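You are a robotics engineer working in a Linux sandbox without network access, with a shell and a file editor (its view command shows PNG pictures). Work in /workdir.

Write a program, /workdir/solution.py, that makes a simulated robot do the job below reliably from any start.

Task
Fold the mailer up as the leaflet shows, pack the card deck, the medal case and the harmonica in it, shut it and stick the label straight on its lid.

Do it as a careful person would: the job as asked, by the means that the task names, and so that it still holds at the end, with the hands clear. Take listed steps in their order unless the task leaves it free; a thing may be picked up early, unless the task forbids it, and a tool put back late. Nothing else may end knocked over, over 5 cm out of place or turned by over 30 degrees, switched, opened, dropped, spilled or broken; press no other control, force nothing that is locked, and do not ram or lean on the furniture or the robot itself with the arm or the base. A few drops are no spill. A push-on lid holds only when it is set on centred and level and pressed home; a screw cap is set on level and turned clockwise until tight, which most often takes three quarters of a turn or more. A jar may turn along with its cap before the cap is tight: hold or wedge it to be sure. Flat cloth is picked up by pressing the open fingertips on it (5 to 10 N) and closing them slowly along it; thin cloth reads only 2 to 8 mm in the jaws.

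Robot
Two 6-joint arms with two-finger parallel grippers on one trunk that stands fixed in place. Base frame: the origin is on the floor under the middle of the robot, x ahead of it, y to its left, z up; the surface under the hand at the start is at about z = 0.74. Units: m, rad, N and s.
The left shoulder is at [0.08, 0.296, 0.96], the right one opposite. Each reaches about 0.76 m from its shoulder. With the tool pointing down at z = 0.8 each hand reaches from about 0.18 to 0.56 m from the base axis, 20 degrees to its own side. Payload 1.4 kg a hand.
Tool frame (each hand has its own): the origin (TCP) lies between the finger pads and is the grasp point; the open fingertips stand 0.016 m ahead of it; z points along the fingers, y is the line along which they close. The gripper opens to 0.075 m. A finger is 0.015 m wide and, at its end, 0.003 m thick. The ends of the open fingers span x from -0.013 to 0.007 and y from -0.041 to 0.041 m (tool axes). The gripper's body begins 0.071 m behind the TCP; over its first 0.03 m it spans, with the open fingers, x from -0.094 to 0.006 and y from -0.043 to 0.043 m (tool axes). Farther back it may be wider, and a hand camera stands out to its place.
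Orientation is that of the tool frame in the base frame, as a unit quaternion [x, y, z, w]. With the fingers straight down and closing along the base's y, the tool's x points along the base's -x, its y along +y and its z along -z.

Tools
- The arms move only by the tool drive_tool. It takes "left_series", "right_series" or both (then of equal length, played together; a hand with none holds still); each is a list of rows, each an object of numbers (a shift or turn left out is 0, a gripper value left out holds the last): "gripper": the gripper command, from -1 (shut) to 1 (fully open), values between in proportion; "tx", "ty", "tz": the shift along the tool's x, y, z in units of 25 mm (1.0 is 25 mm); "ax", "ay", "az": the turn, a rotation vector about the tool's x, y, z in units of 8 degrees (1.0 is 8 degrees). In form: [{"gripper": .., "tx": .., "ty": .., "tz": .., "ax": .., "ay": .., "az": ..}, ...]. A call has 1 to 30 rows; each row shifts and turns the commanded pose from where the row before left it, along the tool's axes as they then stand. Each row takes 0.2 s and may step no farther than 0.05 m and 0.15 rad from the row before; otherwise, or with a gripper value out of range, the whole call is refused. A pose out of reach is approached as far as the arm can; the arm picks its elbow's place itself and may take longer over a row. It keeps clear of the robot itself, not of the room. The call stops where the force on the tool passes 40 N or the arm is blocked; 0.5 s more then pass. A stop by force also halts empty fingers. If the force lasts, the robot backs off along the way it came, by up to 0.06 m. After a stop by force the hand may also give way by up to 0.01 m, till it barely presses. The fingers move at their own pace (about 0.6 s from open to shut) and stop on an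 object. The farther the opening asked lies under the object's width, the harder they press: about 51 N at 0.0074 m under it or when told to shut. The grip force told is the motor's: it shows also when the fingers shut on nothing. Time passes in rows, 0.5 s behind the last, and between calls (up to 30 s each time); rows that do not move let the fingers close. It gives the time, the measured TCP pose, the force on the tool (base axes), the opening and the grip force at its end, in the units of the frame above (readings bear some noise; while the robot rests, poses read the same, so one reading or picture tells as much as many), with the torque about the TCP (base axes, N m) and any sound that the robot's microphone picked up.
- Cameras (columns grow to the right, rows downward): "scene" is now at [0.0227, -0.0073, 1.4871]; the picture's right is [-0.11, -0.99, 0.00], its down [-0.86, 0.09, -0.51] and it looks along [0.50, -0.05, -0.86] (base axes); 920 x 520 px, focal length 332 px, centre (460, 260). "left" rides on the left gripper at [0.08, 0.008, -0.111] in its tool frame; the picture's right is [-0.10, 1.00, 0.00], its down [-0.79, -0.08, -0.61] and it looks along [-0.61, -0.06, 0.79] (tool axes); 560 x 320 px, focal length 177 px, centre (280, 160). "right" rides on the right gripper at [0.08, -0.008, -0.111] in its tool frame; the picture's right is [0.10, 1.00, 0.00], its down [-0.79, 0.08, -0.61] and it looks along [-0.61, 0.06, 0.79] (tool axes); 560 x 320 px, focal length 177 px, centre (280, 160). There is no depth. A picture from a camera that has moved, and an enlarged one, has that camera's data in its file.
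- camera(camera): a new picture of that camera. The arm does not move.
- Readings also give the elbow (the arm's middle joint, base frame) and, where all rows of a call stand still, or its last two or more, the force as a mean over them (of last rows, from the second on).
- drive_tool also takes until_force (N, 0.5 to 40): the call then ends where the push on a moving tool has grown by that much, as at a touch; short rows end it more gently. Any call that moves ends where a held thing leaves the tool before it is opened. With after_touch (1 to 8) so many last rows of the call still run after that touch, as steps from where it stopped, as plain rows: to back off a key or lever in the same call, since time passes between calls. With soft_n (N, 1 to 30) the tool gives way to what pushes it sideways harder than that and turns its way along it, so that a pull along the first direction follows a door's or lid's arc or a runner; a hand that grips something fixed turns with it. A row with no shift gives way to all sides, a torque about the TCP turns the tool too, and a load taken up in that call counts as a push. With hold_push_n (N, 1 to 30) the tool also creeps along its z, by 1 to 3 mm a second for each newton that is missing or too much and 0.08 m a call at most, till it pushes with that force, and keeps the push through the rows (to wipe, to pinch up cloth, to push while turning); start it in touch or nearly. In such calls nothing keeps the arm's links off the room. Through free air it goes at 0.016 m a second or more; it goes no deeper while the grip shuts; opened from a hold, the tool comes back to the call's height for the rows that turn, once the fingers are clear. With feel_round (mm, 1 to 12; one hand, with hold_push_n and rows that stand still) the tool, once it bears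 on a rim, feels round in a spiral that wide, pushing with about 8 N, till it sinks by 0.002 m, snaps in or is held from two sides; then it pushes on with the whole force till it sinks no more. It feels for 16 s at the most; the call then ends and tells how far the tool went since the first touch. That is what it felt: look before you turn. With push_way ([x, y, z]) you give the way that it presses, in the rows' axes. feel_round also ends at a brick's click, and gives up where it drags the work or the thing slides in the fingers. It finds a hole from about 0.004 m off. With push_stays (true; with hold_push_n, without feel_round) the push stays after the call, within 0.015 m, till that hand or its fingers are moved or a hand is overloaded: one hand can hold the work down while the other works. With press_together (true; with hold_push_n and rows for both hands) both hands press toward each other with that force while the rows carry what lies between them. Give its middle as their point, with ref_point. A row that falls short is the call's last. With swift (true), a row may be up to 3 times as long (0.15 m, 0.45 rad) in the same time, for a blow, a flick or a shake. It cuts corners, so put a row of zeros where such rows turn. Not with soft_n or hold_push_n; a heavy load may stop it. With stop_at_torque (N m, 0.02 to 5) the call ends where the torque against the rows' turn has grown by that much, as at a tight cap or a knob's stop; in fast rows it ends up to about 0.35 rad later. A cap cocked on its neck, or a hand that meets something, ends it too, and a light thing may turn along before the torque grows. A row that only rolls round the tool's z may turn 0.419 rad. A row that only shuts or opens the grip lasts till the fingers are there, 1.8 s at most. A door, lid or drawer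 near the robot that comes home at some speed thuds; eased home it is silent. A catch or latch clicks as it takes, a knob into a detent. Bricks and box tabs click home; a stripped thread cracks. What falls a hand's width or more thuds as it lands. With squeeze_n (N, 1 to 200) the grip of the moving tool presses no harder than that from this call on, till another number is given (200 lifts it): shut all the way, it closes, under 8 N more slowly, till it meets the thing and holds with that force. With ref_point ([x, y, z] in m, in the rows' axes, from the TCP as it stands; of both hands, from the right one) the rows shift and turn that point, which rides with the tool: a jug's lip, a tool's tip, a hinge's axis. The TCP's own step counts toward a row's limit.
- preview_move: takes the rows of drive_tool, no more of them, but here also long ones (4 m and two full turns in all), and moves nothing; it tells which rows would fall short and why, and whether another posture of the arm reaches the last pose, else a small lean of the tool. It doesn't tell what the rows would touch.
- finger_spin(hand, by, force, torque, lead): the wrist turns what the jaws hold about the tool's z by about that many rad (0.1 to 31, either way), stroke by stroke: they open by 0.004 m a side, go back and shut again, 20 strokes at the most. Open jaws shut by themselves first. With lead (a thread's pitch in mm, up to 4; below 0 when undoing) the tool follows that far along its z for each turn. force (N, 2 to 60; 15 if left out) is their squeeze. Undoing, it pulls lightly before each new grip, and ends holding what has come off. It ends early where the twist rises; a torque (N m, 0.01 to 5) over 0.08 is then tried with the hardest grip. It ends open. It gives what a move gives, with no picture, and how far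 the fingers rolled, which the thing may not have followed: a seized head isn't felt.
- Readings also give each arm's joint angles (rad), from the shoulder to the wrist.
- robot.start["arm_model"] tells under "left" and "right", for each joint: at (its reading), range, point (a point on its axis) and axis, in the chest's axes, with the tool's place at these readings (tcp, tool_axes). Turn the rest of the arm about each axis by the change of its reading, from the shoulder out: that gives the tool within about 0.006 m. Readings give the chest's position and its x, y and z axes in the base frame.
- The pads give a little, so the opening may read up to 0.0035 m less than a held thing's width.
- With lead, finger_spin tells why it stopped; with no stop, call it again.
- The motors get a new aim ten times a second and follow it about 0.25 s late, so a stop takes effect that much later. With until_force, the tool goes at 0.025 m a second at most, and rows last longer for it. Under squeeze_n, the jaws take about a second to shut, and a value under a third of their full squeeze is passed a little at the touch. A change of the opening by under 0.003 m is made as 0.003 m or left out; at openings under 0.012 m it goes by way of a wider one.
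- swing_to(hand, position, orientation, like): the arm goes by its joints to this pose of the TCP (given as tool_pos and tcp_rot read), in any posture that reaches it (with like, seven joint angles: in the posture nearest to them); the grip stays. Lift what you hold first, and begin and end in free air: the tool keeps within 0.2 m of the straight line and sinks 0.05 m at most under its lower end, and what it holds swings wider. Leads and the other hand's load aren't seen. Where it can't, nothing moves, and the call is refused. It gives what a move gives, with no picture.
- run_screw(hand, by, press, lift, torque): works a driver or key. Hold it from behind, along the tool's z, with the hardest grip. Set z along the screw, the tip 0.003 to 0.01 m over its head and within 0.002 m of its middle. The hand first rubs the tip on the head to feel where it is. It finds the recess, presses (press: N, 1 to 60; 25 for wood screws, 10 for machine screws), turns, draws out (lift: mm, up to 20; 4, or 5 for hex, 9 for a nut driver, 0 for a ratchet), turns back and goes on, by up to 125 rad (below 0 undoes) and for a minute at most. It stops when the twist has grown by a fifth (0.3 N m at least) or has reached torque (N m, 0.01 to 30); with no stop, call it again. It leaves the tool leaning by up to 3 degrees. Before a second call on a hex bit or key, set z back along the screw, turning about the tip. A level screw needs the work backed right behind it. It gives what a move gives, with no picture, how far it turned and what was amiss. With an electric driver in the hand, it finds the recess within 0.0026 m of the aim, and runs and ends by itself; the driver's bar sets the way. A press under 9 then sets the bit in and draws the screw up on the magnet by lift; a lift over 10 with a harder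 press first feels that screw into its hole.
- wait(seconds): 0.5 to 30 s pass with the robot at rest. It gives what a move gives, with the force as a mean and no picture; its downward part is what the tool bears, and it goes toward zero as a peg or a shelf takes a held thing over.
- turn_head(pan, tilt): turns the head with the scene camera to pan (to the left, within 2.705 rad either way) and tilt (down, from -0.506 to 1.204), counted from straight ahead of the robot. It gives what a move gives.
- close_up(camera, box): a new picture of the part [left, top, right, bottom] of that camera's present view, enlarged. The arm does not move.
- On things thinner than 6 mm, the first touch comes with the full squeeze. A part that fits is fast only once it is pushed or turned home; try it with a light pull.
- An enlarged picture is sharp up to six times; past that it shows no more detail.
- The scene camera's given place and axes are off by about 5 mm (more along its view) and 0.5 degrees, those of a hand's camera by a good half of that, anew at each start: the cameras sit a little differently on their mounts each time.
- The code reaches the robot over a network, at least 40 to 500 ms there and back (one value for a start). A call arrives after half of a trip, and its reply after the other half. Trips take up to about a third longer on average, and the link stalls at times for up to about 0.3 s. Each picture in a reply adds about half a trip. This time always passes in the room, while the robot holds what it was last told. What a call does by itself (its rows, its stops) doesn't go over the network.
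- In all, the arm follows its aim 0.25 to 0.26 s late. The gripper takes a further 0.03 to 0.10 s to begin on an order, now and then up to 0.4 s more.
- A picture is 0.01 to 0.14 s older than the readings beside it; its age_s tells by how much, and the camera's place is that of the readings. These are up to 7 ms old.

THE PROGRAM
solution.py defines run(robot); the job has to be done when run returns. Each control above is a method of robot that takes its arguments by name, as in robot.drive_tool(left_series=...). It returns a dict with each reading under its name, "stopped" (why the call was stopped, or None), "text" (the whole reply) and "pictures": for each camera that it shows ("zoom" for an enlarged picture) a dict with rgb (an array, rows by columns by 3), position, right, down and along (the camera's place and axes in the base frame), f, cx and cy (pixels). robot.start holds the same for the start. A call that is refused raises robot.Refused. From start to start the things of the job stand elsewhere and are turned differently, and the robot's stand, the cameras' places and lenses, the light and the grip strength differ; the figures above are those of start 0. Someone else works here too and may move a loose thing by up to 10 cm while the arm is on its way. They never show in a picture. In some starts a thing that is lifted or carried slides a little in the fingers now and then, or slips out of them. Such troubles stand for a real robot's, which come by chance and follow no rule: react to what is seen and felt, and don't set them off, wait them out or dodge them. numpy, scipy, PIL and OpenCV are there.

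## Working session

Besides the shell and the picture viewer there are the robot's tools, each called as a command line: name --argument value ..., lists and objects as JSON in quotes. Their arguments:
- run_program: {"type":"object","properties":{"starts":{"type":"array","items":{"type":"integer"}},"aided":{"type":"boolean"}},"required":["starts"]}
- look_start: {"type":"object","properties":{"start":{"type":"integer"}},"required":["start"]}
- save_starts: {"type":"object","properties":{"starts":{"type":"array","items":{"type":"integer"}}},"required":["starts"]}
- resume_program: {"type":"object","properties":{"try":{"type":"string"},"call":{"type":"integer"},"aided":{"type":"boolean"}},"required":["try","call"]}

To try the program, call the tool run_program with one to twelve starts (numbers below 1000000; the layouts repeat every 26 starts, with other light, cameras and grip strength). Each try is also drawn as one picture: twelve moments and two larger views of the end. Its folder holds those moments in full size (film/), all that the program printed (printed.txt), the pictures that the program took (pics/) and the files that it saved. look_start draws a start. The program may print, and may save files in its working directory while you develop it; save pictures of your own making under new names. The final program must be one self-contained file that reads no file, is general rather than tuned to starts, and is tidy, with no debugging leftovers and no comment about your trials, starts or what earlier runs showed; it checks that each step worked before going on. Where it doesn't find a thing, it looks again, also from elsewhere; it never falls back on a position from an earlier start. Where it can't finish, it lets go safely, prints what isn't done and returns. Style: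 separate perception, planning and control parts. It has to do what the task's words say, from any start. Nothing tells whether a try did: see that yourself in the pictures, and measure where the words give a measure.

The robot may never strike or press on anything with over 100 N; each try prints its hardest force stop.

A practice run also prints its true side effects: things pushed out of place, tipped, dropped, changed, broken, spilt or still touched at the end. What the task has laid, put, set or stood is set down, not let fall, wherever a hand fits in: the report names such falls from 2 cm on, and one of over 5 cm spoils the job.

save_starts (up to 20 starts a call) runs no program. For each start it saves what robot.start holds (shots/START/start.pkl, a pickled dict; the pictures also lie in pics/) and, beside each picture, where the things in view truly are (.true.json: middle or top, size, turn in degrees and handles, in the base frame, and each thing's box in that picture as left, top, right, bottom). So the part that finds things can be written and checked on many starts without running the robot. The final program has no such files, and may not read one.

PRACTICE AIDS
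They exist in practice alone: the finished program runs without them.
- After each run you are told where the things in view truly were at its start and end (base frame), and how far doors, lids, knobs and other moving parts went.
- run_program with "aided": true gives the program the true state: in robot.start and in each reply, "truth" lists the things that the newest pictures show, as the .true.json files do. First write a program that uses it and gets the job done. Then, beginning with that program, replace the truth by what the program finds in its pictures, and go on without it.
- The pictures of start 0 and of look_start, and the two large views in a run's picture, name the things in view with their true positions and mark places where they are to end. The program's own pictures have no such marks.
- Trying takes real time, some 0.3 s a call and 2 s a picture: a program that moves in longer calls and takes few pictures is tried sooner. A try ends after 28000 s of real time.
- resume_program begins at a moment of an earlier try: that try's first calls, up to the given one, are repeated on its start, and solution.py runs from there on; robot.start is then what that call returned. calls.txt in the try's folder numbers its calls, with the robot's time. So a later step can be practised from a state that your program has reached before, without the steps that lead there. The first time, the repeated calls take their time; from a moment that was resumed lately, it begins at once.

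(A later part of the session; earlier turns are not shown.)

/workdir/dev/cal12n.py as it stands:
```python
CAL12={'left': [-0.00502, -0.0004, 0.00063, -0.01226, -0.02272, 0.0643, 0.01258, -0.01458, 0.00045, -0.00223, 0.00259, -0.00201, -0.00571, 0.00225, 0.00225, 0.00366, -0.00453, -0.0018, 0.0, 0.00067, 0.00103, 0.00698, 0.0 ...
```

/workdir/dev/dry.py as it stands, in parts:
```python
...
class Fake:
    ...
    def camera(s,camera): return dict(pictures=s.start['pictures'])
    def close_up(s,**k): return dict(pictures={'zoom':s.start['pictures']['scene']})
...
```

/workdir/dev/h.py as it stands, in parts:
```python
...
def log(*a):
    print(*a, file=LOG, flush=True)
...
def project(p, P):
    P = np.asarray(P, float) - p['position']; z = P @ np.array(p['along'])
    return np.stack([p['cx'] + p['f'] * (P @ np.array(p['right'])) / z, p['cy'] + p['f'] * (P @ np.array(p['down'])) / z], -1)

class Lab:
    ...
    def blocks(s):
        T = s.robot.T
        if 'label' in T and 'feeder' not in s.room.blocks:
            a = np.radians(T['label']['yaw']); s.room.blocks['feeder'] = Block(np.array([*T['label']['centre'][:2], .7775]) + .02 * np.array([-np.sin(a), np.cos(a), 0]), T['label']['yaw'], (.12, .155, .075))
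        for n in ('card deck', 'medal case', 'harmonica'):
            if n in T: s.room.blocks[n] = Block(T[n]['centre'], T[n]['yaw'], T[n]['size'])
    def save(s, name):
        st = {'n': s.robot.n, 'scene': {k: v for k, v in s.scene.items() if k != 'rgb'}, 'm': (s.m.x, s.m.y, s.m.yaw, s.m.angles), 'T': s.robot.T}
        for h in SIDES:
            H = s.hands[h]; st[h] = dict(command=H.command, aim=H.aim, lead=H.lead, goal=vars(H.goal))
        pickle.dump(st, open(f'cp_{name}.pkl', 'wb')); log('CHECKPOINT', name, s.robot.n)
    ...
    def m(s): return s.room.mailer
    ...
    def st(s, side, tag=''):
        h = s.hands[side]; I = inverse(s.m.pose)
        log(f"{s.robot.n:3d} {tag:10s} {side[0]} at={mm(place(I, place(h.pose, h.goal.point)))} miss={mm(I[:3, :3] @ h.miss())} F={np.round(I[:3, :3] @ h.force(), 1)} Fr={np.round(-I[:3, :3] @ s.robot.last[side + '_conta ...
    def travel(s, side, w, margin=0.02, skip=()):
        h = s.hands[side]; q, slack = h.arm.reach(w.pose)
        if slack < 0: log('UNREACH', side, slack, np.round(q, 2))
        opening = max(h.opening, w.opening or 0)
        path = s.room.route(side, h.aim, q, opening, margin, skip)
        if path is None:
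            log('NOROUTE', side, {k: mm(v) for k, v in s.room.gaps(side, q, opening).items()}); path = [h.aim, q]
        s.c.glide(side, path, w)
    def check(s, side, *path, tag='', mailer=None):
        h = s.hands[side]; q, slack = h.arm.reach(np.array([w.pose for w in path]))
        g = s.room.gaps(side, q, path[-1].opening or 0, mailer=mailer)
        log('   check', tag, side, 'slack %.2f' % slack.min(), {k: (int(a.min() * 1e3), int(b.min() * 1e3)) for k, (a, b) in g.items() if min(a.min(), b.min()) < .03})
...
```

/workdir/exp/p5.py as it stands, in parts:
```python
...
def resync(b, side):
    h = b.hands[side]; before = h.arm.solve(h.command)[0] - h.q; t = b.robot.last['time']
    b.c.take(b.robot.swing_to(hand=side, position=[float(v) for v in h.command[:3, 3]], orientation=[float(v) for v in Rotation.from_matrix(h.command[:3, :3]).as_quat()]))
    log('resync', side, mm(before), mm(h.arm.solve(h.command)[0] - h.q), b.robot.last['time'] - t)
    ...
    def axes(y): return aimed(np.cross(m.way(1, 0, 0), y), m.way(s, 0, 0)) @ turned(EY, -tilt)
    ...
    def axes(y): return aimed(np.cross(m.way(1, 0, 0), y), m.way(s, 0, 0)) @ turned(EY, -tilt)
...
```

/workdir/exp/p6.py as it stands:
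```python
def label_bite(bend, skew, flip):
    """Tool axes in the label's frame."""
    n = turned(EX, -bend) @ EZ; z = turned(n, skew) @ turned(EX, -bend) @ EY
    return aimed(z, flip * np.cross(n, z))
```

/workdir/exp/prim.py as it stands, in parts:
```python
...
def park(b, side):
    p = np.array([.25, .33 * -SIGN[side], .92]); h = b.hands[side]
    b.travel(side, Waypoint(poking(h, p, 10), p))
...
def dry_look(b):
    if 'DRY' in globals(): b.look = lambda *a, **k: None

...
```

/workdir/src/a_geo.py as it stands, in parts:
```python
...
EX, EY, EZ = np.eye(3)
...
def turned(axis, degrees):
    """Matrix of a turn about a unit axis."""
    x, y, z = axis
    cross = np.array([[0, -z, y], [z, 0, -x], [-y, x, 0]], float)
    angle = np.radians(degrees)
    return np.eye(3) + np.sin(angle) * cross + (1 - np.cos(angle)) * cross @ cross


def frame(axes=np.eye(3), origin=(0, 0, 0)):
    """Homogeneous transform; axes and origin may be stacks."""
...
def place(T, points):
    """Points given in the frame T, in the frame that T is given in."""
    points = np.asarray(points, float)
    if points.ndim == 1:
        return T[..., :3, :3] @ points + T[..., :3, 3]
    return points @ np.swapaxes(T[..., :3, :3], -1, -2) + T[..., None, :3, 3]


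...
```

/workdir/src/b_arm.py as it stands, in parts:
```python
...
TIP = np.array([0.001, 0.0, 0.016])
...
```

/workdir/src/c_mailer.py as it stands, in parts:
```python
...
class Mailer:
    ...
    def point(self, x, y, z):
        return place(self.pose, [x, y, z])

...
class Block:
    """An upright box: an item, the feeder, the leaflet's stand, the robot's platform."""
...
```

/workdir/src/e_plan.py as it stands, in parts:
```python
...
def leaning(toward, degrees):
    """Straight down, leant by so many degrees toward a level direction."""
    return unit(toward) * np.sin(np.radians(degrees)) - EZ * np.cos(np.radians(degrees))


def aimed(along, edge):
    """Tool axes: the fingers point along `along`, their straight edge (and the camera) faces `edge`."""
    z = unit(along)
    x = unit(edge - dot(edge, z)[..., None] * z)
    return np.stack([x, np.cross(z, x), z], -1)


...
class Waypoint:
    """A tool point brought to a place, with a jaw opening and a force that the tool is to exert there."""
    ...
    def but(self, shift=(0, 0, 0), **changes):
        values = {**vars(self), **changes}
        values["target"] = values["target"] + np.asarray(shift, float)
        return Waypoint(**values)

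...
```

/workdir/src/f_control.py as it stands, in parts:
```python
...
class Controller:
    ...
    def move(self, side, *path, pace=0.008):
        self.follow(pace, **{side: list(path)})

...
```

```bash
cd /workdir && for f in exp/p5.py exp/right3.py exp/right1.py exp/walls1.py exp/walls2.py exp/lid2.py dev/fake.py dev/u.py dev/lg dev/sheet.py; do echo "## $f"; cat $f; done; sed -n 194,198p exp/prim.py
```

```text
## exp/p5.py
def clamp2(b, grips, opening=.024, force=200):
    """grips: side -> (panel, G)"""
    W = {s: biting(b.m, *g, opening=opening) for s, g in grips.items()}
    for s, w in W.items(): b.travel(s, w.but(-.04 * w.axes[:, 2]))
    b.c.follow(.012, **{s: [w] + [w.but(opening=0)] * 4 for s, w in W.items()})
    for s in W: b.st(s, 'clamp')
def unclamp2(b, sides, opening=.024):
    W = {s: b.hands[s].goal.but(force=0 * EZ) for s in sides}
    b.c.follow(.012, **{s: [w] + [w.but(opening=opening)] * 3 + [w.but(-.05 * w.axes[:, 2], opening=opening)] for s, w in W.items()})
def crank_wings(b, top=105, rest=52):
    m = b.m; see = dict(half=.17, at=(0, .03, .11)); grips = {}
    for s in SIDES: grips[s] = (s + ' lid wing', bites([(SIGN[s] * .132, .205)], [90 + SIGN[s] * 125])[int(s == 'left')])
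    way = lambda s, a: biting(m.folded({s + ' lid wing': a}), *grips[s], opening=0, force=-3 * EZ)
    log('   check arms', b.room.robot_margin('right', b.hands['right'].arm.reach(way('right', top).pose)[0], postures(b, 'left', [way('left', rest)], 1)))
    clamp2(b, grips); b.c.follow(.012, **{s: [way(s, m.angles[s + ' lid wing'])] for s in SIDES})
    for s in SIDES:
        b.c.move(s, *[way(s, a) for a in np.linspace(m.angles[s + ' lid wing'], top, 12)], pace=.012); b.st(s); b.look('cranked', **see, need={s + ' lid wing': top})
        b.c.move(s, *[way(s, a) for a in np.linspace(top, rest, 6)], pace=.012)
    b.room.mailer = m.folded({s + ' lid wing': rest for s in SIDES}); unclamp2(b, SIDES)
    b.look('rest', **see, need={s + ' lid wing': 55 for s in SIDES}); assume(b, left_lid_wing=55, right_lid_wing=55)
def crank_tuck(b, P, top=114, back=32, hold=10):
    m = b.m; s = SIGN[P]; H = OTHER[P]; a = m.angles['tuck flap']; l0 = m.angles['lid']; see = dict(half=.17, at=(0, .03, .13))
    st = [m.folded({'tuck flap': a + (top - a) * t, 'lid': l0 - back * t}) for t in np.linspace(0, 1, 16)]
    G, _ = plan_clamp(b.room, P, 'tuck flap', bites([(s * .055, .294)], [270 - s * d for d in range(30, 51, 5)]), st[::3], [])
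    path = [biting(x, 'tuck flap', G, opening=0, force=-2 * EZ) for x in st]
    K, _ = plan_clamp(b.room, H, 'front wall', front_bites(H), [m], postures(b, P, path, 4), 10); clamp(b, H, 'front wall', K, 10)
    clamp2(b, {P: ('tuck flap', G)})
    b.c.move(P, *path, pace=.012); b.st(P, 'cranked'); b.look(**see, need={'tuck flap': top}); b.c.wait(hold)
    end = m.folded({'tuck flap': 62}); b.c.move(P, biting(end, 'tuck flap', G, opening=0), pace=.012); b.room.mailer = end; unclamp2(b, [P]); unclamp(b, H); b.look('rest', **see, need={'tuck flap': 60}); assume(b, tuck_flap=60)
def corner_path(m, P, camera, top=102, lid=66):
    name = P + ' lid wing'; s = SIGN[P]; l0 = m.angles['lid']; path, states = [], []
    for out, lift, l in [(.055, .008, l0), (.03, .008, l0), (.015, .008, l0), (0, .008, l0)] + [(0, -.002, x) for x in np.linspace(l0, lid, 9)]:
        st = m.folded({name: top, 'lid': l}); F = st.frames(); side = F['lid'][:3, 0] * s
        low = place(F[name], [s * .113, .217, -CARD / 2]); high = place(F['tuck flap'], [s * .062, .26, -CARD / 2]); y = unit(low - high)
        z = -side + m.way(0, 1, 0) * .25; z = unit(z - y * (y @ z)); A = aimed(z, camera * np.cross(y, z)); opening = np.linalg.norm(low - high)
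        path.append(Waypoint(A, low + side * out + F['lid'][:3, 1] * lift, fingertip(A, y, opening), opening, -side * 1.2 * (out == 0) - EZ * 1.2 * np.clip((l - l0) / 12, 0, 1)))
        states.append(st.folded({name: max(m.angles[name], np.degrees(np.arccos(np.clip(out / .026 - .21, -1, 1))))}))
    return path, states
def carry_lid(b):
    m = b.m; see = dict(half=.17, at=(0, .03, .11)); paths = {}; need = {s + ' lid wing': 95 for s in SIDES}
    for s in SIDES:
        options = [corner_path(m, s, c) for c in (1, -1)]
        for o in options: b.check2(s, *o)
        paths[s] = max(options, key=lambda o: b.hands[s].arm.reach(np.array([w.pose for w in o[0]]))[1].min())[0]; b.check(s, *paths[s])
    for s in SIDES: b.travel(s, paths[s][0])
    for part in (slice(0, 5), slice(5, 9), slice(9, 13)):
        b.c.follow(.008, **{s: p[part] for s, p in paths.items()}); b.st('left'); b.st('right'); b.look(**see, need=need)
    b.c.wait(12); b.c.follow(.008, **{s: [p[-2].but(force=0 * EZ), p[-4].but(force=0 * EZ)] + [p[-4].but(m.way(SIGN[s], 0, .5) * d, force=0 * EZ) for d in (.012, .05)] for s, p in paths.items()}); b.look('rest', **see, need=need); assume(b, lid=40, left_lid_wing=89, right_lid_wing=89)
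def straddle_path(m, P, x=.0, tilt=25, camera=1):
    l0, t0 = m.angles['lid'], m.angles['tuck flap']; s = SIGN[P]; path, states = [], []; l1 = max(l0, 44)
    for k, lid, tuck, t, lift, f in ramp([(0, l0, t0, .04, .006, 0), (8, l0, t0 + 4, .04, 0, 1), (30, l1, 85, .04, 0, 4), (60, l1 + 3, 117, .04, 0, 4), (80, 64, 117, .04, 0, 5)], 5):
        st = m.folded({'lid': lid, 'tuck flap': tuck}); F = st.frames()
        front = place(F['tuck flap'], [s * x, .2469 + t, -CARD / 2 - lift]); rear = place(F['lid'], [s * x, .2469 - .04, -CARD / 2 - lift - np.interp(tuck, [70, 90], [.003, 0])])
        y = unit(front - rear); A = aimed(np.cross(m.way(1, 0, 0), y), m.way(camera * s, 0, 0)) @ turned(EY, -tilt); opening = min(WIDE_OPEN, np.linalg.norm(front - rear))
        path.append(Waypoint(A, front, fingertip(A, y, opening) + EX * .005 * np.clip(tilt / 10, -1, 1), opening, -f * EZ)); states.append(st)
    return path, states
def tuck_in(b, P):
    m = b.m; see = dict(half=.15, at=(0, -.01, .08)); options = [straddle_path(m, P, 0, t, c) for t, c in ((30, 1),)]
    for o in options: b.check2(P, *o); log('   check', np.round(inverse(m.pose)[:3, :3] @ o[0][0].axes[:, 2], 2))
    path, st = options[0]; b.check(P, *path); b.travel(P, path[0].but(-.04 * path[0].axes[:, 2]))
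    for part in np.array_split(np.arange(len(path)), 5):
        b.c.move(P, *[path[i] for i in part], pace=.006); b.st(P, 'nom %d %d' % (st[part[-1]].angles['lid'], st[part[-1]].angles['tuck flap'])); b.look(**see, need={'tuck flap': st[part[-1]].angles['tuck flap']})
    w = path[-1].but(force=0 * EZ); w = w.but(point=TIP, target=place(w.pose, TIP)); b.c.move(P, w.but(opening=.07), w.but(.05 * EZ, opening=.07), pace=.008); b.look('rest', **see); assume(b, lid=64, tuck_flap=105)
def press_home(b, P, hold=20):
    m = b.m; see = dict(half=.15, at=(0, -.01, .08)); l0 = m.angles['lid']
    T = sweep(m, 'lid', (0, .228), np.r_[l0 - 12, np.linspace(l0, 90, 6)], .5, l0 - 5); T[0].mailer = m
    path, margin = plan_pokes(b.room, P, T, keys=2); log('   check', margin); b.travel(P, path[0]); b.c.move(P, *path, pace=.008); b.st(P); b.look('pressed', **see)
    b.c.wait(hold); b.st(P); b.c.move(P, path[-1].but(force=0 * EZ), path[-1].but(.06 * EZ, force=0 * EZ)); b.look('rest', **see); assume(b, lid=90, tuck_flap=90)
def resync(b, side):
    h = b.hands[side]; before = h.arm.solve(h.command)[0] - h.q; t = b.robot.last['time']
    b.c.take(b.robot.swing_to(hand=side, position=[float(v) for v in h.command[:3, 3]], orientation=[float(v) for v in Rotation.from_matrix(h.command[:3, :3]).as_quat()]))
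    log('resync', side, mm(before), mm(h.arm.solve(h.command)[0] - h.q), b.robot.last['time'] - t)
def tuck_touches(m, x=.01, t=.036):
    l0, t0 = m.angles['lid'], m.angles['tuck flap']; T = []; l1 = max(l0, 40)
    for k, lid, tuck in ramp([(-10, l0, t0 - 25), (0, l0, t0), (15, l0, t0 + 15), (50, l1 + 2, 118), (80, 66, 118)], 5):
        st = m.folded({'lid': lid, 'tuck flap': tuck}); F = st.frames()['tuck flap']; n = .14 / t * np.clip((tuck - t0) / (118 - t0), 0, 1)
        along = (.16 * np.clip((lid - l0) / 10, 0, 1) - n * (t + .115 * np.cos(np.radians(tuck)))) / .11
        T.append(Touch(place(F, [x, .2469 + t, -CARD / 2]), F[:3, 2], F[:3, 2] * n + F[:3, 1] * along, st.folded({'tuck flap': max(tuck, t0)})))
    return T
def tuck_in(b, P):
    m = b.m; see = dict(half=.15, at=(0, -.01, .08)); H = OTHER[P]; s = SIGN[H]; T = tuck_touches(m, -s * .01); inward = m.way(-s, 0, 0)
    hold = Waypoint(aimed(leaning(inward, 40), inward), m.point(s * .094, -.048, .0755), (-.009, 0, .011), 0, -9 * EZ); b.check(H, hold)
    path, margin = plan_pokes(b.room, P, T, keys=4, others=postures(b, H, [hold], 1)); log('   check tuck', margin, [np.round(inverse(m.pose)[:3, :3] @ w.axes[:, 2], 1).tolist() for w in path[::6]])
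    free = hold.but(force=0 * EZ); b.travel(H, free.but(.02 * EZ - .01 * inward)); resync(b, H); b.c.move(H, free, hold); b.st(H, 'hold')
    b.travel(P, path[0]); b.st(P); resync(b, P); b.st(P)
    for part in np.array_split(np.arange(len(path)), 5):
        a = T[part[-1]].mailer.angles; b.c.move(P, *[path[i] for i in part], pace=.006); b.st(P, 'nom %d %d' % (a['lid'], a['tuck flap'])); b.look(**see, need={'tuck flap': a['tuck flap']})
    w = path[-1].but(force=0 * EZ); b.c.follow(.008, **{P: [w, w.but(-.02 * w.axes[:, 2]), w.but(-.05 * w.axes[:, 2])], H: [hold, free, free.but(.02 * EZ - .03 * inward)]}); b.look('rest', **see); assume(b, lid=64, tuck_flap=105)
def straddle_path(m, P, tilt=32):
    l0, t0 = m.angles['lid'], m.angles['tuck flap']; s = SIGN[P]; path, states = [], []; l1 = max(l0 + 8, 42)
    def axes(y): return aimed(np.cross(m.way(1, 0, 0), y), m.way(s, 0, 0)) @ turned(EY, -tilt)
    for k, lid, tuck, clear, f in ramp([(-5, l0, t0 - 12, .003, 0), (5, l0, t0 + 5, .006, .5), (30, l0 + 7, 98, .004, 2), (50, l1, 121, 0, 2.5), (70, 63, 121, 0, 2.5)], 5):
        st = m.folded({'lid': lid, 'tuck flap': tuck}); F = st.frames()
        front = place(F['tuck flap'], [0, .2469 + .037, -CARD / 2]); rear = place(F['lid'], [0, .2469 - .036, -CARD / 2 - clear])
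        y = unit(front - rear); y = m.way(0, -1, 0) if y[2] > 0 else y; A = axes(y); opening = min(WIDE_OPEN, np.linalg.norm(front - rear))
        path.append(Waypoint(A, front, fingertip(A, y, opening) + EX * .005, opening, -f * EZ)); states.append(st.folded({'tuck flap': max(tuck, t0)}))
    for lid, opening, f in ((64, .055, 2.5), (68, .07, 3), (75, .07, 4), (82, .07, 5), (90, .07, 7)):
        st = m.folded({'lid': lid, 'tuck flap': np.interp(lid, [64, 90], [106, 90])}); y = m.way(0, -1, 0); A = axes(y)
        path.append(Waypoint(A, place(st.frames()['lid'], [0, .2469 - .036, -CARD / 2]), fingertip(A, -y, opening) + EX * .005, opening, -f * EZ)); states.append(st)
    return path, states
def tuck_in(b, P):
    m = b.m; see = dict(half=.15, at=(0, -.01, .08)); path, st = straddle_path(m, P); b.check2(P, path, st); b.check(P, *path)
    b.travel(P, path[0].but(.015 * EZ)); resync(b, P); n = len(path)
    for part in np.split(np.arange(n), [n - 14, n - 9, n - 5, n - 3]):
        b.c.move(P, *[path[i] for i in part], pace=.006); b.st(P, 'nom %d %d' % (st[part[-1]].angles['lid'], st[part[-1]].angles['tuck flap'])); b.look(**see, need={'tuck flap': st[part[-1]].angles['tuck flap']})
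    b.save('pressing'); w = path[-1].but(force=0 * EZ); b.c.move(P, w, w.but(.05 * EZ), pace=.008); b.look('rest', **see); assume(b, lid=85, tuck_flap=95)
def straddle_path(m, P, tilt=32, t=.035):
    l0, t0 = m.angles['lid'], m.angles['tuck flap']; s = SIGN[P]; path, states = [], []; l1 = max(l0 + 8, 40); top = 122
    def axes(y): return aimed(np.cross(m.way(1, 0, 0), y), m.way(s, 0, 0)) @ turned(EY, -tilt)
    for k, lid, tuck, clear, drive in ramp([(-5, l0, t0 - 14, .004, 0), (5, l0, t0 + 5, .008, 0), (30, l0 + 6, 98, .012, .4), (50, l1, top, .012, .7), (60, l1 + 8, top, .004, 1), (80, 66, top, .003, 1.2)], 5):
        st = m.folded({'lid': lid, 'tuck flap': tuck}); F = st.frames()
        front = place(F['tuck flap'], [0, .2469 + t, -CARD / 2]); rear = place(F['lid'], [0, .2469 - .036, -CARD / 2 - clear])
        y = unit(front - rear); y = m.way(0, -1, 0) if y[2] > 0 else y; A = axes(y); opening = min(WIDE_OPEN, np.linalg.norm(front - rear))
        force = F['tuck flap'][:3, 2] * .125 / t * np.clip((tuck - t0) / (top - t0), 0, 1) + F['lid'][:3, 2] * 2 * drive
        path.append(Waypoint(A, front, fingertip(A, y, opening) + EX * .005, opening, force)); states.append(st.folded({'tuck flap': max(tuck, t0)}))
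    for lid, opening, f in ((64, .055, 2.5), (68, .07, 3), (75, .07, 4), (82, .07, 5), (90, .07, 7)):
        st = m.folded({'lid': lid, 'tuck flap': np.interp(lid, [64, 90], [106, 90])}); y = m.way(0, -1, 0); A = axes(y)
        path.append(Waypoint(A, place(st.frames()['lid'], [0, .2469 - .034, -CARD / 2]), fingertip(A, -y, opening) + EX * .005, opening, -f * EZ)); states.append(st)
    return path, states
def tuck_in(b, P):
    m = b.m; see = dict(half=.15, at=(0, -.01, .08)); path, st = straddle_path(m, P); b.check2(P, path, st); b.check(P, *path); H = OTHER[P]; s = SIGN[H]; inward = m.way(-s, 0, 0)
    hold = Waypoint(aimed(leaning(inward, 40), inward), m.point(s * .096, -.05, .0755), (-.007, 0, .013), 0, -9 * EZ); free = hold.but(force=0 * EZ)
    log('   check arms', min(b.room.robot_margin(P, q, postures(b, H, [hold], 1)) for q, _ in postures(b, P, path, 8)), [int(w.opening * 1e3) for w in path])
    b.travel(H, free.but(.02 * EZ - .01 * inward)); resync(b, H); b.c.move(H, free, hold); b.st(H, 'hold')
    b.travel(P, path[0].but(.015 * EZ)); resync(b, P); n = len(path)
    for k, part in enumerate(np.split(np.arange(n), [n - 15, n - 11, n - 8, n - 5, n - 3])):
        if k == 4: b.c.move(H, free, free.but(.02 * EZ - .04 * inward))
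        b.c.move(P, *[path[i] for i in part], pace=.006); b.st(P, 'nom %d %d' % (st[part[-1]].angles['lid'], st[part[-1]].angles['tuck flap'])); b.look(**see, need={'tuck flap': st[part[-1]].angles['tuck flap']})
    b.save('pressing'); w = path[-1].but(force=0 * EZ); b.c.move(P, w, w.but(.05 * EZ), pace=.008); b.look('rest', **see); assume(b, lid=85, tuck_flap=95)
## exp/right3.py
def run(robot):
    b = Lab(robot, CAL12); c = b.c; dry_look(b); P = 'right'; s = 1; m = b.m; see = dict(half=.13, at=(s * .11, 0, .04)); inward = m.way(-s, 0, 0)
    def axes(lean, tilt): return aimed(leaning(inward, lean), m.way(0, -1, 0)) @ turned(EY, -tilt)
    w0 = Waypoint(axes(0, 38), m.point(s * .084, .024, .016), TIP, .036); w1 = Waypoint(axes(0, 38), m.point(s * .095, .024, .016), TIP, 0); b.check(P, w0, w1)
    c.settings = {'squeeze_n': 200}; c.move(P, w0); b.st(P); b.look('placed', **see)
    c.move(P, w1, pace=.004); c.move(P, *[w1] * 4); b.st(P); b.look('squeezed', **see); b.save('sq')
    c.grip(P, 4); b.look('4N', **see)
    w = Waypoint(axes(0, 40), m.point(s * .095, -.034, .076), PALM, 0); log('   check', mm(place(inverse(m.pose), place(w.pose, TIP)))); b.check(P, w)
    for f in (8, 16, 24):
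        c.move(P, w.but(force=-f * EZ)); b.st(P); b.look('down', **see)
    c.settings = {'squeeze_n': 200}; c.move(P, *[w.but(force=-24 * EZ, opening=.036)] * 3); b.st(P); b.look('opened', **see)
    w = w.but(opening=.036); c.move(P, w, w.but(.01 * EZ), w.but(.09 * EZ), pace=.012); b.look('off', **see); b.save('cracked')
    if b.m.angles['right outer wall'] < 85 and 'DRY' not in globals(): return
    edge_press(b, 'right'); unpinch(b, 'left'); park(b, 'left'); park(b, 'right'); b.look('box', half=.2); b.save('box')
## exp/right1.py
def run(robot):
    b = Lab(robot, CAL12); c = b.c; dry_look(b)
    park(b, 'right'); grip = (-.055, 42, -1); pinch(b, 'left', grip, force=0); slide_box(b, 'left', grip, (.39, .0, -90))
    c.move('left', pinch_way(b.m, 'left', *grip, force=14)); b.look('held'); b.save('held')
    fold_ear(b, 'right back ear', 140); fold_ear(b, 'right front ear', 142); b.save('ears')
    if min(b.m.angles['right back ear'], b.m.angles['right front ear']) < 75: return
    roll2(b, 'right'); b.save('rolled'); crack(b, 'right'); b.save('cracked')
    if b.m.angles['right outer wall'] < 85 and 'DRY' not in globals(): return
    seat(b, 'right'); unpinch(b, 'left'); park(b, 'left'); park(b, 'right'); b.look('box', half=.2); b.save('box')
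## exp/walls1.py
def run(robot):
    b = Lab(robot, CAL12); c = b.c; dry_look(b)
    A = ('back wall', 'left', 'left lid wing', (-.104, .234), (-1, 0, 0), 33, 24)
    raise_wall(b, *A, 5, [(-.04, -.02), (-.02, -.03), (0, -.04), (-.04, -.045)], 90, .36)
    overfold(b, *A[:3], A[4], [(0, 32, 30, -.104, .234, .018, 0), (80, 32, 30, -.104, .234, .018, .8), (100, 32, 25, -.1, .234, .022, 1), (130, 28, 15, -.07, .234, .08, 1.3), (168, 20, 5, -.07, .234, .085, 1.6)], [(.19, 0), (.21, 0), (.19, .03)])
    if b.m.angles['back wall'] < 75 or b.m.angles['lid'] > 12: return
    raise_wall(b, 'front wall', 'right', 'front wall', (.07, -.1315), (1, 0, 0), 26, 0, 7, [(-.08, 0), (-.06, -.02), (-.08, -.015), (-.08, -.03)], 80)
    if b.m.angles['front wall'] < 25: return
    overfold(b, 'front wall', 'right', 'front wall', (1, 0, 0), [(0, 35, 0, .03, -.1315, .018, 0), (80, 32, 0, .03, -.1315, .016, .8), (165, 28, 0, .03, -.1315, .014, 1.6)], [(-.165, .03), (-.19, 0), (-.21, 0)])
    park(b, 'left'); park(b, 'right'); b.look('all'); b.save('walls')
## exp/walls2.py
def run(robot):
    b = Lab(robot, CAL12); c = b.c; dry_look(b); m = b.m
    rows = [(30, 35, 0, .04, -.1315, .018, 0), (80, 32, 0, .04, -.1315, .016, .8), (140, 30, 0, .04, -.1315, .014, 1.4), (142, 30, 0, .04, -.1315, .014, 2.5)]
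    path, states = shove(m, 'front wall', 'front wall', rows, m.way(1, 0, 0))
    park(b, 'right')
    hold = plan_hold(b.room, 'left', [m.point(x, y, .0015) for x in (-.02, 0) for y in (.03, .045)], states[::-7], postures(b, 'right', path), 18)
    press(b, 'left', hold.but(force=hold.force + m.way(0, -1, 0) * 2))
    raise_wall(b, 'front wall', 'right', 'front wall', (.04, -.1315), (1, 0, 0), 0, 0, 6.5, None, 85)
    overfold(b, 'front wall', 'right', 'front wall', (1, 0, 0), rows, None)
    if b.m.angles['front wall'] < 70: return
    overfold(b, 'back wall', 'left', 'left lid wing', (-1, 0, 0), [(0, 32, 30, -.104, .234, .018, 0), (80, 32, 30, -.104, .234, .018, .8), (98, 32, 25, -.1, .234, .022, 1), (122, 30, 15, -.06, .234, .116, 1.1), (140, 22, 5, -.05, .234, .116, 1.4), (142, 22, 5, -.05, .234, .116, 2.3)], [(.19, 0), (.21, 0), (.19, .03)])
    if b.m.angles['back wall'] < 75 or b.m.angles['lid'] > 12: return
    park(b, 'left'); b.look('all'); b.save('walls')
    goal = (.40, .035, -90); grip = plan_pinch(b, 'right', [b.m, b.m.moved(*goal)]); pinch(b, 'right', grip, force=0); slide_box(b, 'right', grip, goal)
    b.c.move('right', pinch_way(b.m, 'right', *grip, force=10)); b.st('right', 'held'); b.look('turned'); b.save('turned')
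    fold_ear(b, 'left front ear'); b.save('ear1'); fold_ear(b, 'left back ear'); b.save('ear2')
## exp/lid2.py
def run(robot):
    b = Lab(robot, CAL12); dry_look(b); c = b.c
    for n in ('card deck', 'medal case', 'harmonica'): b.room.blocks.pop(n)
    b.blocks = lambda: None
    tuck_in(b, 'right'); b.save('tucked')
    if b.m.angles['tuck flap'] < 85: return
    press_home(b, 'right'); park(b, 'right'); park(b, 'left'); c.wait(20); b.look('end', half=.15); b.save('shut')
## dev/fake.py
"""Dry run of solution.py on an ideal robot (no physics)."""
import sys,os,pickle,json,numpy as np
sys.path.insert(0,'/workdir/dev');import u
from scipy.spatial.transform import Rotation as Ro
S=int(sys.argv[1])
if S<0: sys.exit()
class R:
    class Refused(Exception): pass
    def __init__(s):
        s.start=u.start(S);s.start['truth']=list(u.truth(S).values());s.r={k:v for k,v in s.start.items() if k not in('truth','pictures')};s.rows=0
    def drive_tool(s,**k):
        for h in('left','right'):
            for w in k.get(h+'_series') or []:
                A=Ro.from_quat(s.r[h+'_tcp_rot']);t=np.array([w.get(a,0) for a in('tx','ty','tz')])*.025;v=np.radians([w.get(a,0)*8 for a in('ax','ay','az')])
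                assert np.linalg.norm(t)<=.05 and np.linalg.norm(v)<=.15
                s.r[h+'_tool_pos']=list(s.r[h+'_tool_pos']+A.apply(t));s.r[h+'_tcp_rot']=list((A*Ro.from_rotvec(v)).as_quat());s.rows+=1
                if 'gripper' in w: s.r[h+'_width']=(w['gripper']+1)/2*.075
        return dict(s.r)
    def __getattr__(s,n): return lambda **k:dict(s.r,pictures=s.start['pictures'])
os.makedirs('/tmp/dry',exist_ok=True);os.chdir('/tmp/dry')
g={'DRY':True};exec(compile(open('/workdir/solution.py').read(),'/workdir/solution.py','exec'),g);r=R()
if 'STATE' in g:
    import base64;st=pickle.loads(base64.b64decode(g['STATE']))
    for h in('left','right'):
        for d in(r.r,r.start): d[h+'_tool_pos']=list(st[h]['command'][:3,3]);d[h+'_tcp_rot']=list(Ro.from_matrix(st[h]['command'][:3,:3]).as_quat())
g['run'](r)
L=[l for l in open('log.txt') if any(w in l for w in('check','UNREACH','NOROUTE','DRY'))];print(''.join(L[:60]),'rows',r.rows)
## dev/u.py
import json,pickle,numpy as np,cv2
def loadpic(path):
    path=path.rsplit('.',1)[0] if path.endswith(('.png','.json')) else path
    d=json.load(open(path+'.json'))
    d={k:(np.array(v,float) if isinstance(v,list) else v) for k,v in d.items()}
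    d['rgb']=cv2.imread(path+'.png')[:,:,::-1].copy()
    return d
def proj(p,P):
    P=np.asarray(P,float)-p['position']
    z=P@p['along']
    return np.stack([p['cx']+p['f']*(P@p['right'])/z,p['cy']+p['f']*(P@p['down'])/z],-1)
def back(p,uv,z):
    uv=np.asarray(uv,float)
    d=p['along']+((uv[...,0]-p['cx'])/p['f'])[...,None]*p['right']+((uv[...,1]-p['cy'])/p['f'])[...,None]*p['down']
    t=(z-p['position'][2])/d[...,2]
    return p['position']+t[...,None]*d
def rectify(p,c,yaw,xr,yr,res,z):
    xs=np.arange(xr[0],xr[1],res);ys=np.arange(yr[1],yr[0],-res)
    X,Y=np.meshgrid(xs,ys);a=np.radians(yaw)
    P=np.stack([c[0]+X*np.cos(a)-Y*np.sin(a),c[1]+X*np.sin(a)+Y*np.cos(a),np.full_like(X,z)],-1)
    uv=proj(p,P).astype(np.float32)-0.5
    return cv2.remap(p['rgb'],uv[...,0],uv[...,1],cv2.INTER_CUBIC)
def truth(s):
    T={}
    for c in ['scene','left','right']:
        for t in json.load(open(f'/workdir/shots/{s}/pics/000_{c}.true.json'))['things']: T.setdefault(t['name'],t)
    return T
def start(s): return pickle.load(open(f'/workdir/shots/{s}/start.pkl','rb'))
def save(n,im): cv2.imwrite(n,im[:,:,::-1])
## dev/lg
#!/usr/bin/env python3
import sys,glob,re
d=sorted(glob.glob('/workdir/runs/%s*'%('%03d_'%int(sys.argv[1]) if len(sys.argv)>1 else '')))[-1];print(d);old={}
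for l in open(d+'/log.txt'):
    if l.startswith('   check'): continue
    if 'LOOK' in l and '{' in l:
        a=eval(l[l.index('{'):]);b={k:v for k,v in a.items() if '?' not in k and abs(old.get(k,0)-v)>.7};old.update(b)
        l=l[:l.index('{')].replace(' tilt 0','')+' '.join('%s=%g'%x for x in b.items())+'\n'
    print(re.sub(r' +',' ',l)[:220].rstrip())
## dev/sheet.py
import sys,glob,cv2,numpy as np,os
def last(): return sorted(glob.glob('/workdir/runs/*'))[-1]
if __name__=='__main__':
    a=sys.argv[1:];run=last() if a[0]=='-' else glob.glob('/workdir/runs/%03d_*'%int(a[0]))[0]
    pat=a[1];cols=int(a[2]) if len(a)>2 else 3
    f=sorted(sum([glob.glob(f'{run}/pics/*{p}*.png') for p in pat.split(',')],[]));f=[x for x in f if not os.path.basename(x).startswith('000')] or f
    if len(a)>3: f=eval('f['+a[3]+']') if ':' in a[3] else [f[int(i)] for i in a[3].split(',')]
    w=(int(a[4]) if len(a)>4 else 1680)//cols;h=int(w*.568);ims=[]
    for x in f:
        im=cv2.resize(cv2.imread(x),(w,h),interpolation=cv2.INTER_AREA);im=(255*(im/255.)**.8).astype(np.uint8);cv2.putText(im,os.path.basename(x)[:-4],(4,16),0,.5,(0,255,255),1);ims.append(im)
    while len(ims)%cols: ims.append(ims[0]*0)
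    cv2.imwrite('/workdir/dev/t.png',np.vstack([np.hstack(ims[i:i+cols]) for i in range(0,len(ims),cols)]));print(run,len(f))
    w0 = m.angles[wall]; extra = (lambda x: {wall: np.interp(x, [0, 90, 140], [w0, w0 + 3, w0 + 4])}) if sy > 0 else (lambda x: {})
    T = sweep(m, name, (SIGN[P] * .139, sy * .074), np.r_[a - 18, np.linspace(a, top, 19)], .075, a - 5, extra); T[0].mailer = m
    for t in T: t.force = t.force + EZ * np.interp(t.mailer.angles[name], [50, 90, 130], [.3, 0, -.2]) * np.linalg.norm(t.force)
    t0 = time.time(); path, margin = plan_pokes(b.room, P, T); I = inverse(m.pose)[:3, :3]
    log('   check ear', name, 'margin %.3f' % margin, 't %.1f' % (time.time() - t0), [np.round(I @ w.axes[:, 2], 1).tolist() for w in path[::10]], [np.round(I @ w.axes[:, 0], 1).tolist() for w in path[::10]])
```

```bash
cd /workdir && cat > exp/lab1.py <<'EOF'
def see_label(b, tag, at):
    R = b.robot; uv = project(b.scene, at)
    R.close_up(camera='scene', box=[int(uv[0] - 64), int(uv[1] - 36), int(uv[0] + 64), int(uv[1] + 36)]); L = dict(R.T['label']); L.pop('box', 0)
    log('LABEL', tag, L); b.st('right', tag)
def run(robot):
    b = Lab(robot, CAL12); dry_look(b); c = b.c; R = b.robot; P = 'right'; h = b.hands[P]
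    for n in ('card deck', 'medal case', 'harmonica'): b.room.blocks.pop(n)
    b.blocks = lambda: None
    L = R.T['label']; T = frame(turned(EZ, L['yaw']), L['centre']); b.room.blocks['feeder'] = Block(place(T, [0, .038, -.0375]), L['yaw'], (.12, .118, .075))
    A = label_bite(35, -15, -1); w = Waypoint(T[:3, :3] @ A, place(T, [0, -.031, .002]), TIP, .03); b.check(P, w)
    b.travel(P, w.but(-.04 * w.axes[:, 2])); resync(b, P); c.move(P, w); see_label(b, 'at', T[:3, 3]); R.camera(camera='right')
    w = w.but(opening=0); c.move(P, *[w] * 5); see_label(b, 'shut', T[:3, 3]); b.save('bit')
    c.move(P, w.but(.02 * EZ - .005 * T[:3, 1])); see_label(b, 'up2', T[:3, 3])
    c.move(P, w.but(.05 * EZ - .01 * T[:3, 1])); see_label(b, 'up5', T[:3, 3])
    c.move(P, w.but(.10 * EZ - .02 * T[:3, 1])); see_label(b, 'up10', T[:3, 3] + .08 * EZ); R.camera(camera='right')
    M = b.m.pose @ frame(np.eye(3), (.02, 0, .0745)); A = label_bite(25, -15, -1); w = Waypoint(M[:3, :3] @ A, place(M, [0, -.031, .006]), TIP, 0); b.check(P, w)
    look = Waypoint(aimed(leaning(-EY, 75), EZ), b.m.point(-.13, 0, .13), TIP, .075); b.check('left', look); b.travel('left', look)
    b.travel(P, w.but(.09 * EZ)); see_label(b, 'over', M[:3, 3] + .05 * EZ); R.camera(camera='right'); R.camera(camera='left'); b.save('over')
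EOF
dev/mk prim+p2+p3+p4+p5+p6+lab1 12 58:shut
```

```text
   check  right slack 0.60 {'feeder': (14, 77)}
   check  right slack 0.42 {'platform': (102, -1), 'trunk': (195, -5), 'mailer': (6, 21)}
   check  left slack 0.22 {}
 rows 80
resume runs/058_start12 call 391
```

```bash
cd /workdir && sed -i 's/, -15, -1)/, -30, -1)/g' exp/lab1.py && dev/mk prim+p2+p3+p4+p5+p6+lab1 12 58:shut
```

```text
   check  right slack 0.71 {'feeder': (13, 62)}
   check  right slack 0.38 {'platform': (110, 16), 'trunk': (203, 9), 'mailer': (-6, 2)}
   check  left slack 0.22 {}
 rows 81
resume runs/058_start12 call 391
```

resume_program --try "058_start12" --call 391 --aided true

```text
start 12: the program ran to its end; ended at 1064 s after 19 calls; force stops 0; side effects: keepsake label is still touched; picture: runs/060_start12/film.png
truly, at the start (base frame, m): mailer middle [0.41, 0.033, 0.741], turned -87.0 degrees; card deck middle [0.47, 0.441, 0.748], turned -139.0 degrees; mailer inside top [0.414, 0.033, 0.743], turned -87.0 degrees; medal case middle [0.597, 0.334, 0.748], turned -174.0 degrees; harmonica middle [0.296, -0.266, 0.748], turned -151.0 degrees; label middle [0.524, -0.319, 0.815], turned -88.0 degrees; mailer left front ear middle [0.31, 0.15, 0.741], turned to -0.0 degrees (shut 90.0, open 0.0); mailer left wall top middle [0.402, 0.208, 0.741], turned to 0.0 degrees (shut 90.0, open 0.0); mailer left inner wall middle [0.4, 0.247, 0.741], turned to 0.0 degrees (shut 90.0, open 0.0); mailer left outer wall middle [0.403, 0.168, 0.741], turned to -0.0 degrees (shut 90.0, open 0.0); mailer right front ear middle [0.321, -0.093, 0.741], turned to -0.0 degrees (shut 90.0, open 0.0); mailer front wall middle [0.315, 0.029, 0.741], turned to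 -0.0 degrees (shut 90.0, open 0.0); mailer left back ear middle [0.498, 0.159, 0.741], turned to 0.0 degrees (shut 90.0, open 0.0); mailer right outer wall middle [0.416, -0.102, 0.741], turned to -0.0 degrees (shut 90.0, open 0.0); mailer right wall top middle [0.418, -0.142, 0.741], turned to 0.0 degrees (shut 90.0, open 0.0); mailer back wall middle [0.505, 0.037, 0.741], turned to -0.0 degrees (shut 90.0, open 0.0)
truly, at the end (base frame, m): label middle [0.39, -0.015, 0.894], turned -87.0 degrees; mailer left wall top middle [0.387, 0.096, 0.814], turned to 90.6 degrees (shut 90.0, open 0.0); mailer left lid wing middle [0.388, 0.088, 0.785], turned to 89.2 degrees (shut 90.0, open 0.0); mailer left outer wall middle [0.387, 0.099, 0.778], turned to 89.6 degrees (shut 90.0, open 0.0); mailer left inner wall middle [0.387, 0.092, 0.778], turned to 88.8 degrees (shut 90.0, open 0.0); mailer lid middle [0.389, 0.001, 0.812], turned to 91.3 degrees (shut 90.0, open 0.0); mailer front wall middle [0.33, -0.001, 0.778], turned to 89.3 degrees (shut 90.0, open 0.0); mailer right wall top middle [0.391, -0.095, 0.814], turned to 93.2 degrees (shut 90.0, open 0.0); mailer tuck flap middle [0.333, -0.001, 0.777], turned to 88.4 degrees (shut 90.0, open 0.0); mailer right lid wing middle [0.392, -0.087, 0.785], turned to 89.2 degrees (shut 90.0, open 0.0); mailer right inner wall middle [0.391, -0.091, 0.778], turned to 86.2 degrees (shut 90.0, open 0.0); mailer right outer wall middle [0.391, -0.098, 0.778], turned to 89.6 degrees (shut 90.0, open 0.0); mailer back wall middle [0.447, 0.002, 0.778], turned to 91.0 degrees (shut 90.0, open 0.0); label feeder middle [0.562, -0.318, 0.777], turned -88.0 degrees
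truly, parts that move: mailer left front ear turns from 90 (shut) to 0 (open) degrees: -0 at the start, -0 to 89.5 on the way, 89.5 at the end; mailer left wall top turns from 90 (shut) to 0 (open) degrees: 0 at the start, 0 to 90.6 on the way, 90.6 at the end; mailer left inner wall turns from 90 (shut) to 0 (open) degrees: 0 at the start, 0 to 88.8 on the way, 88.8 at the end; mailer left outer wall turns from 90 (shut) to 0 (open) degrees: -0 at the start, -0 to 89.6 on the way, 89.6 at the end; mailer right front ear turns from 90 (shut) to 0 (open) degrees: -0 at the start, -0 to 89.5 on the way, 89.5 at the end; mailer front wall turns from 90 (shut) to 0 (open) degrees: -0 at the start, -0 to 89.3 on the way, 89.3 at the end; mailer left back ear turns from 90 (shut) to 0 (open) degrees: 0 at the start, 0 to 0 on the way, 0 at the end; mailer right outer wall turns from 90 (shut) to 0 (open) degrees: -0 at the start, -0 to 89.6 on the way, 89.6 at the end
```

```bash
cd /workdir && dev/lg; python3 dev/sheet.py - zoom,right,left 3 : 1400
```

```text
/workdir/runs/060_start12
resync right [-0.3 3.9 -0.6 0.2 -5.5 4.2] [-1.8 4.9 -0.7 -1. -6.5 4.6] 1.0
LABEL at {'name': 'label', 'centre': [0.524, -0.319, 0.815], 'size': [0.07, 0.09, 0.0], 'yaw': -88.0, 'tilt': 0, 'foot_top_z': [0.814, 0.816]}
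395 at r at=[323.2 97.9 74.6] miss=[-0.4 0.5 0.9] F=[ 0.6 1.1 -0.5] Fr=[ 0. 1.9 -0.9] w=30.0
LABEL shut {'name': 'label', 'centre': [0.528, -0.318, 0.824], 'size': [0.07, 0.09, 0.0], 'yaw': -87.0, 'tilt': 0, 'foot_top_z': [0.815, 0.832]}
398 shut r at=[323.3 101.4 85.8] miss=[ -0.4 -3.1 -10.3] F=[ 1.4 2.1 -3.3] Fr=[ 1.9 3.1 -3. ] w=0.2
CHECKPOINT bit 398
LABEL up2 {'name': 'label', 'centre': [0.518, -0.32, 0.829], 'size': [0.07, 0.09, 0.0], 'yaw': -87.0, 'tilt': 16, 'foot_top_z': [0.815, 0.844]}
400 up2 r at=[323.4 92.4 97.8] miss=[-0.5 1. -2.3] F=[ 0.1 0.5 -0.9] Fr=[-0.7 -1.2 0.8] w=0.2
LABEL up5 {'name': 'label', 'centre': [0.507, -0.321, 0.844], 'size': [0.07, 0.09, 0.0], 'yaw': -87.0, 'tilt': 40, 'foot_top_z': [0.815, 0.872]}
402 up5 r at=[323.6 87.4 125.8] miss=[-0.6 1. -0.3] F=[-0.4 -0.1 0.4] Fr=[-1.2 0. 1.6] w=0.2
LABEL up10 {'name': 'label', 'centre': [0.498, -0.319, 0.893], 'size': [0.07, 0.09, 0.0], 'yaw': -87.0, 'tilt': 42, 'foot_top_z': [0.863, 0.923]}
404 up10 r at=[322.4 78.7 175.9] miss=[ 0.8 -0.3 -0.4] F=[-0.2 -0.1 0.4] Fr=[ 0.6 -0.6 1.7] w=0.2
LABEL over {'name': 'label', 'centre': [0.39, -0.015, 0.894], 'size': [0.07, 0.09, 0.0], 'yaw': -87.0, 'tilt': 33, 'foot_top_z': [0.87, 0.918]}
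408 over r at=[ 17.5 -30.4 170.8] miss=[ 2.5 -0.6 -0.3] F=[ 0.2 -0.2 0.2] Fr=[-4.7 0.8 -0.7] w=0.2
CHECKPOINT over 410
/workdir/runs/060_start12 11
```

View /workdir/dev/t.png

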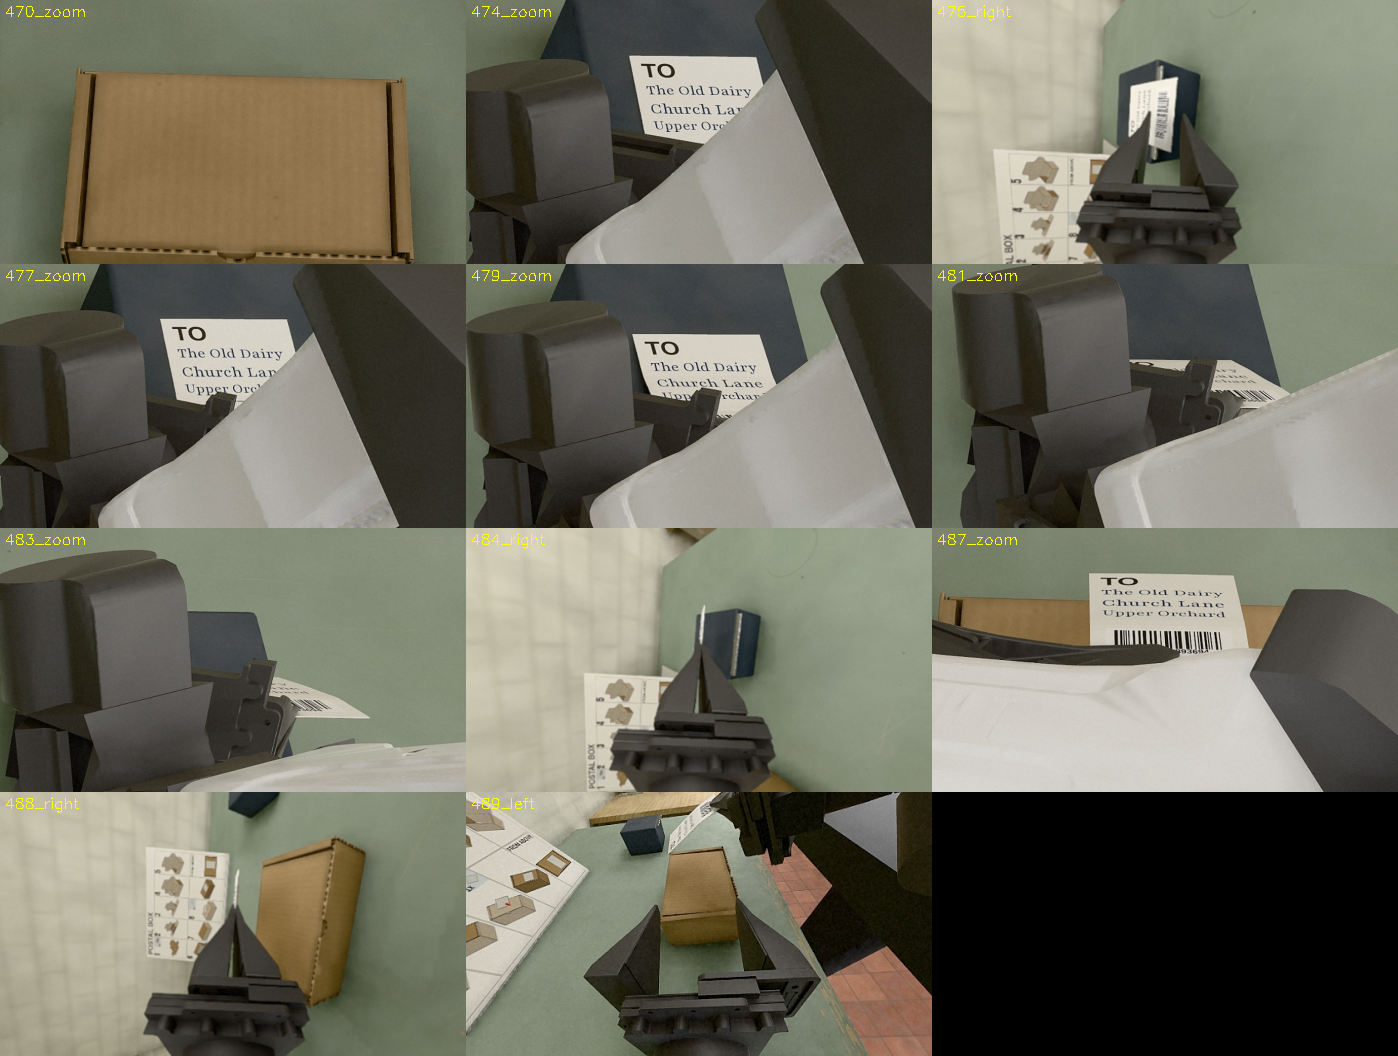

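```bash
cd /workdir && cat > exp/lab2.py <<'EOF'
def see_label(b, tag, at):
    R = b.robot; R.camera(camera='left'); L = dict(R.T['label']); L.pop('box', 0)
    log('LABEL', tag, L); b.st('right', tag)
def run(robot):
    b = Lab(robot, CAL12); dry_look(b); c = b.c; R = b.robot; P = 'right'; h = b.hands[P]
    for n in ('card deck', 'medal case', 'harmonica'): b.room.blocks.pop(n)
    b.blocks = lambda: None
    M = b.m.pose @ frame(np.eye(3), (.02, 0, .0725))
    look = Waypoint(aimed(leaning(-EY, 55), EZ), b.m.point(-.06, 0, .085), TIP, .075); b.check('left', look); b.travel('left', look)
    def at(y, z, bend=25, **k): return Waypoint(M[:3, :3] @ label_bite(bend, -30, -1), place(M, [0, y, z]), TIP, **{'opening': 0, **k})
    resync(b, P)
    c.move(P, at(-.023, .05)); see_label(b, 'near', M[:3, 3])
    c.move(P, at(-.024, .04), at(-.030, .025), pace=.005); see_label(b, 'touch', M[:3, 3])
    c.move(P, at(-.034, .012), at(-.035, .005), pace=.005); see_label(b, 'down', M[:3, 3]); b.save('down')
    c.move(P, *[at(-.035, .009, opening=.012)] * 3); see_label(b, 'open', M[:3, 3])
    c.move(P, at(-.06, .009, opening=.012), pace=.005); see_label(b, 'back', M[:3, 3])
    c.move(P, at(-.07, .05, opening=.012), pace=.008); see_label(b, 'up', M[:3, 3])
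    park(b, 'right'); park(b, 'left'); b.look('end', half=.12); b.save('laid'); log(R.T['label'])
EOF
dev/mk prim+p2+p3+p4+p5+p6+lab2 12 60:over
```

```text
   check  left slack 0.14 {'feeder': (18, 102), 'mailer': (0, 48), 'arm': (-1, -6)}
 rows 74
resume runs/060_start12 call 410
```

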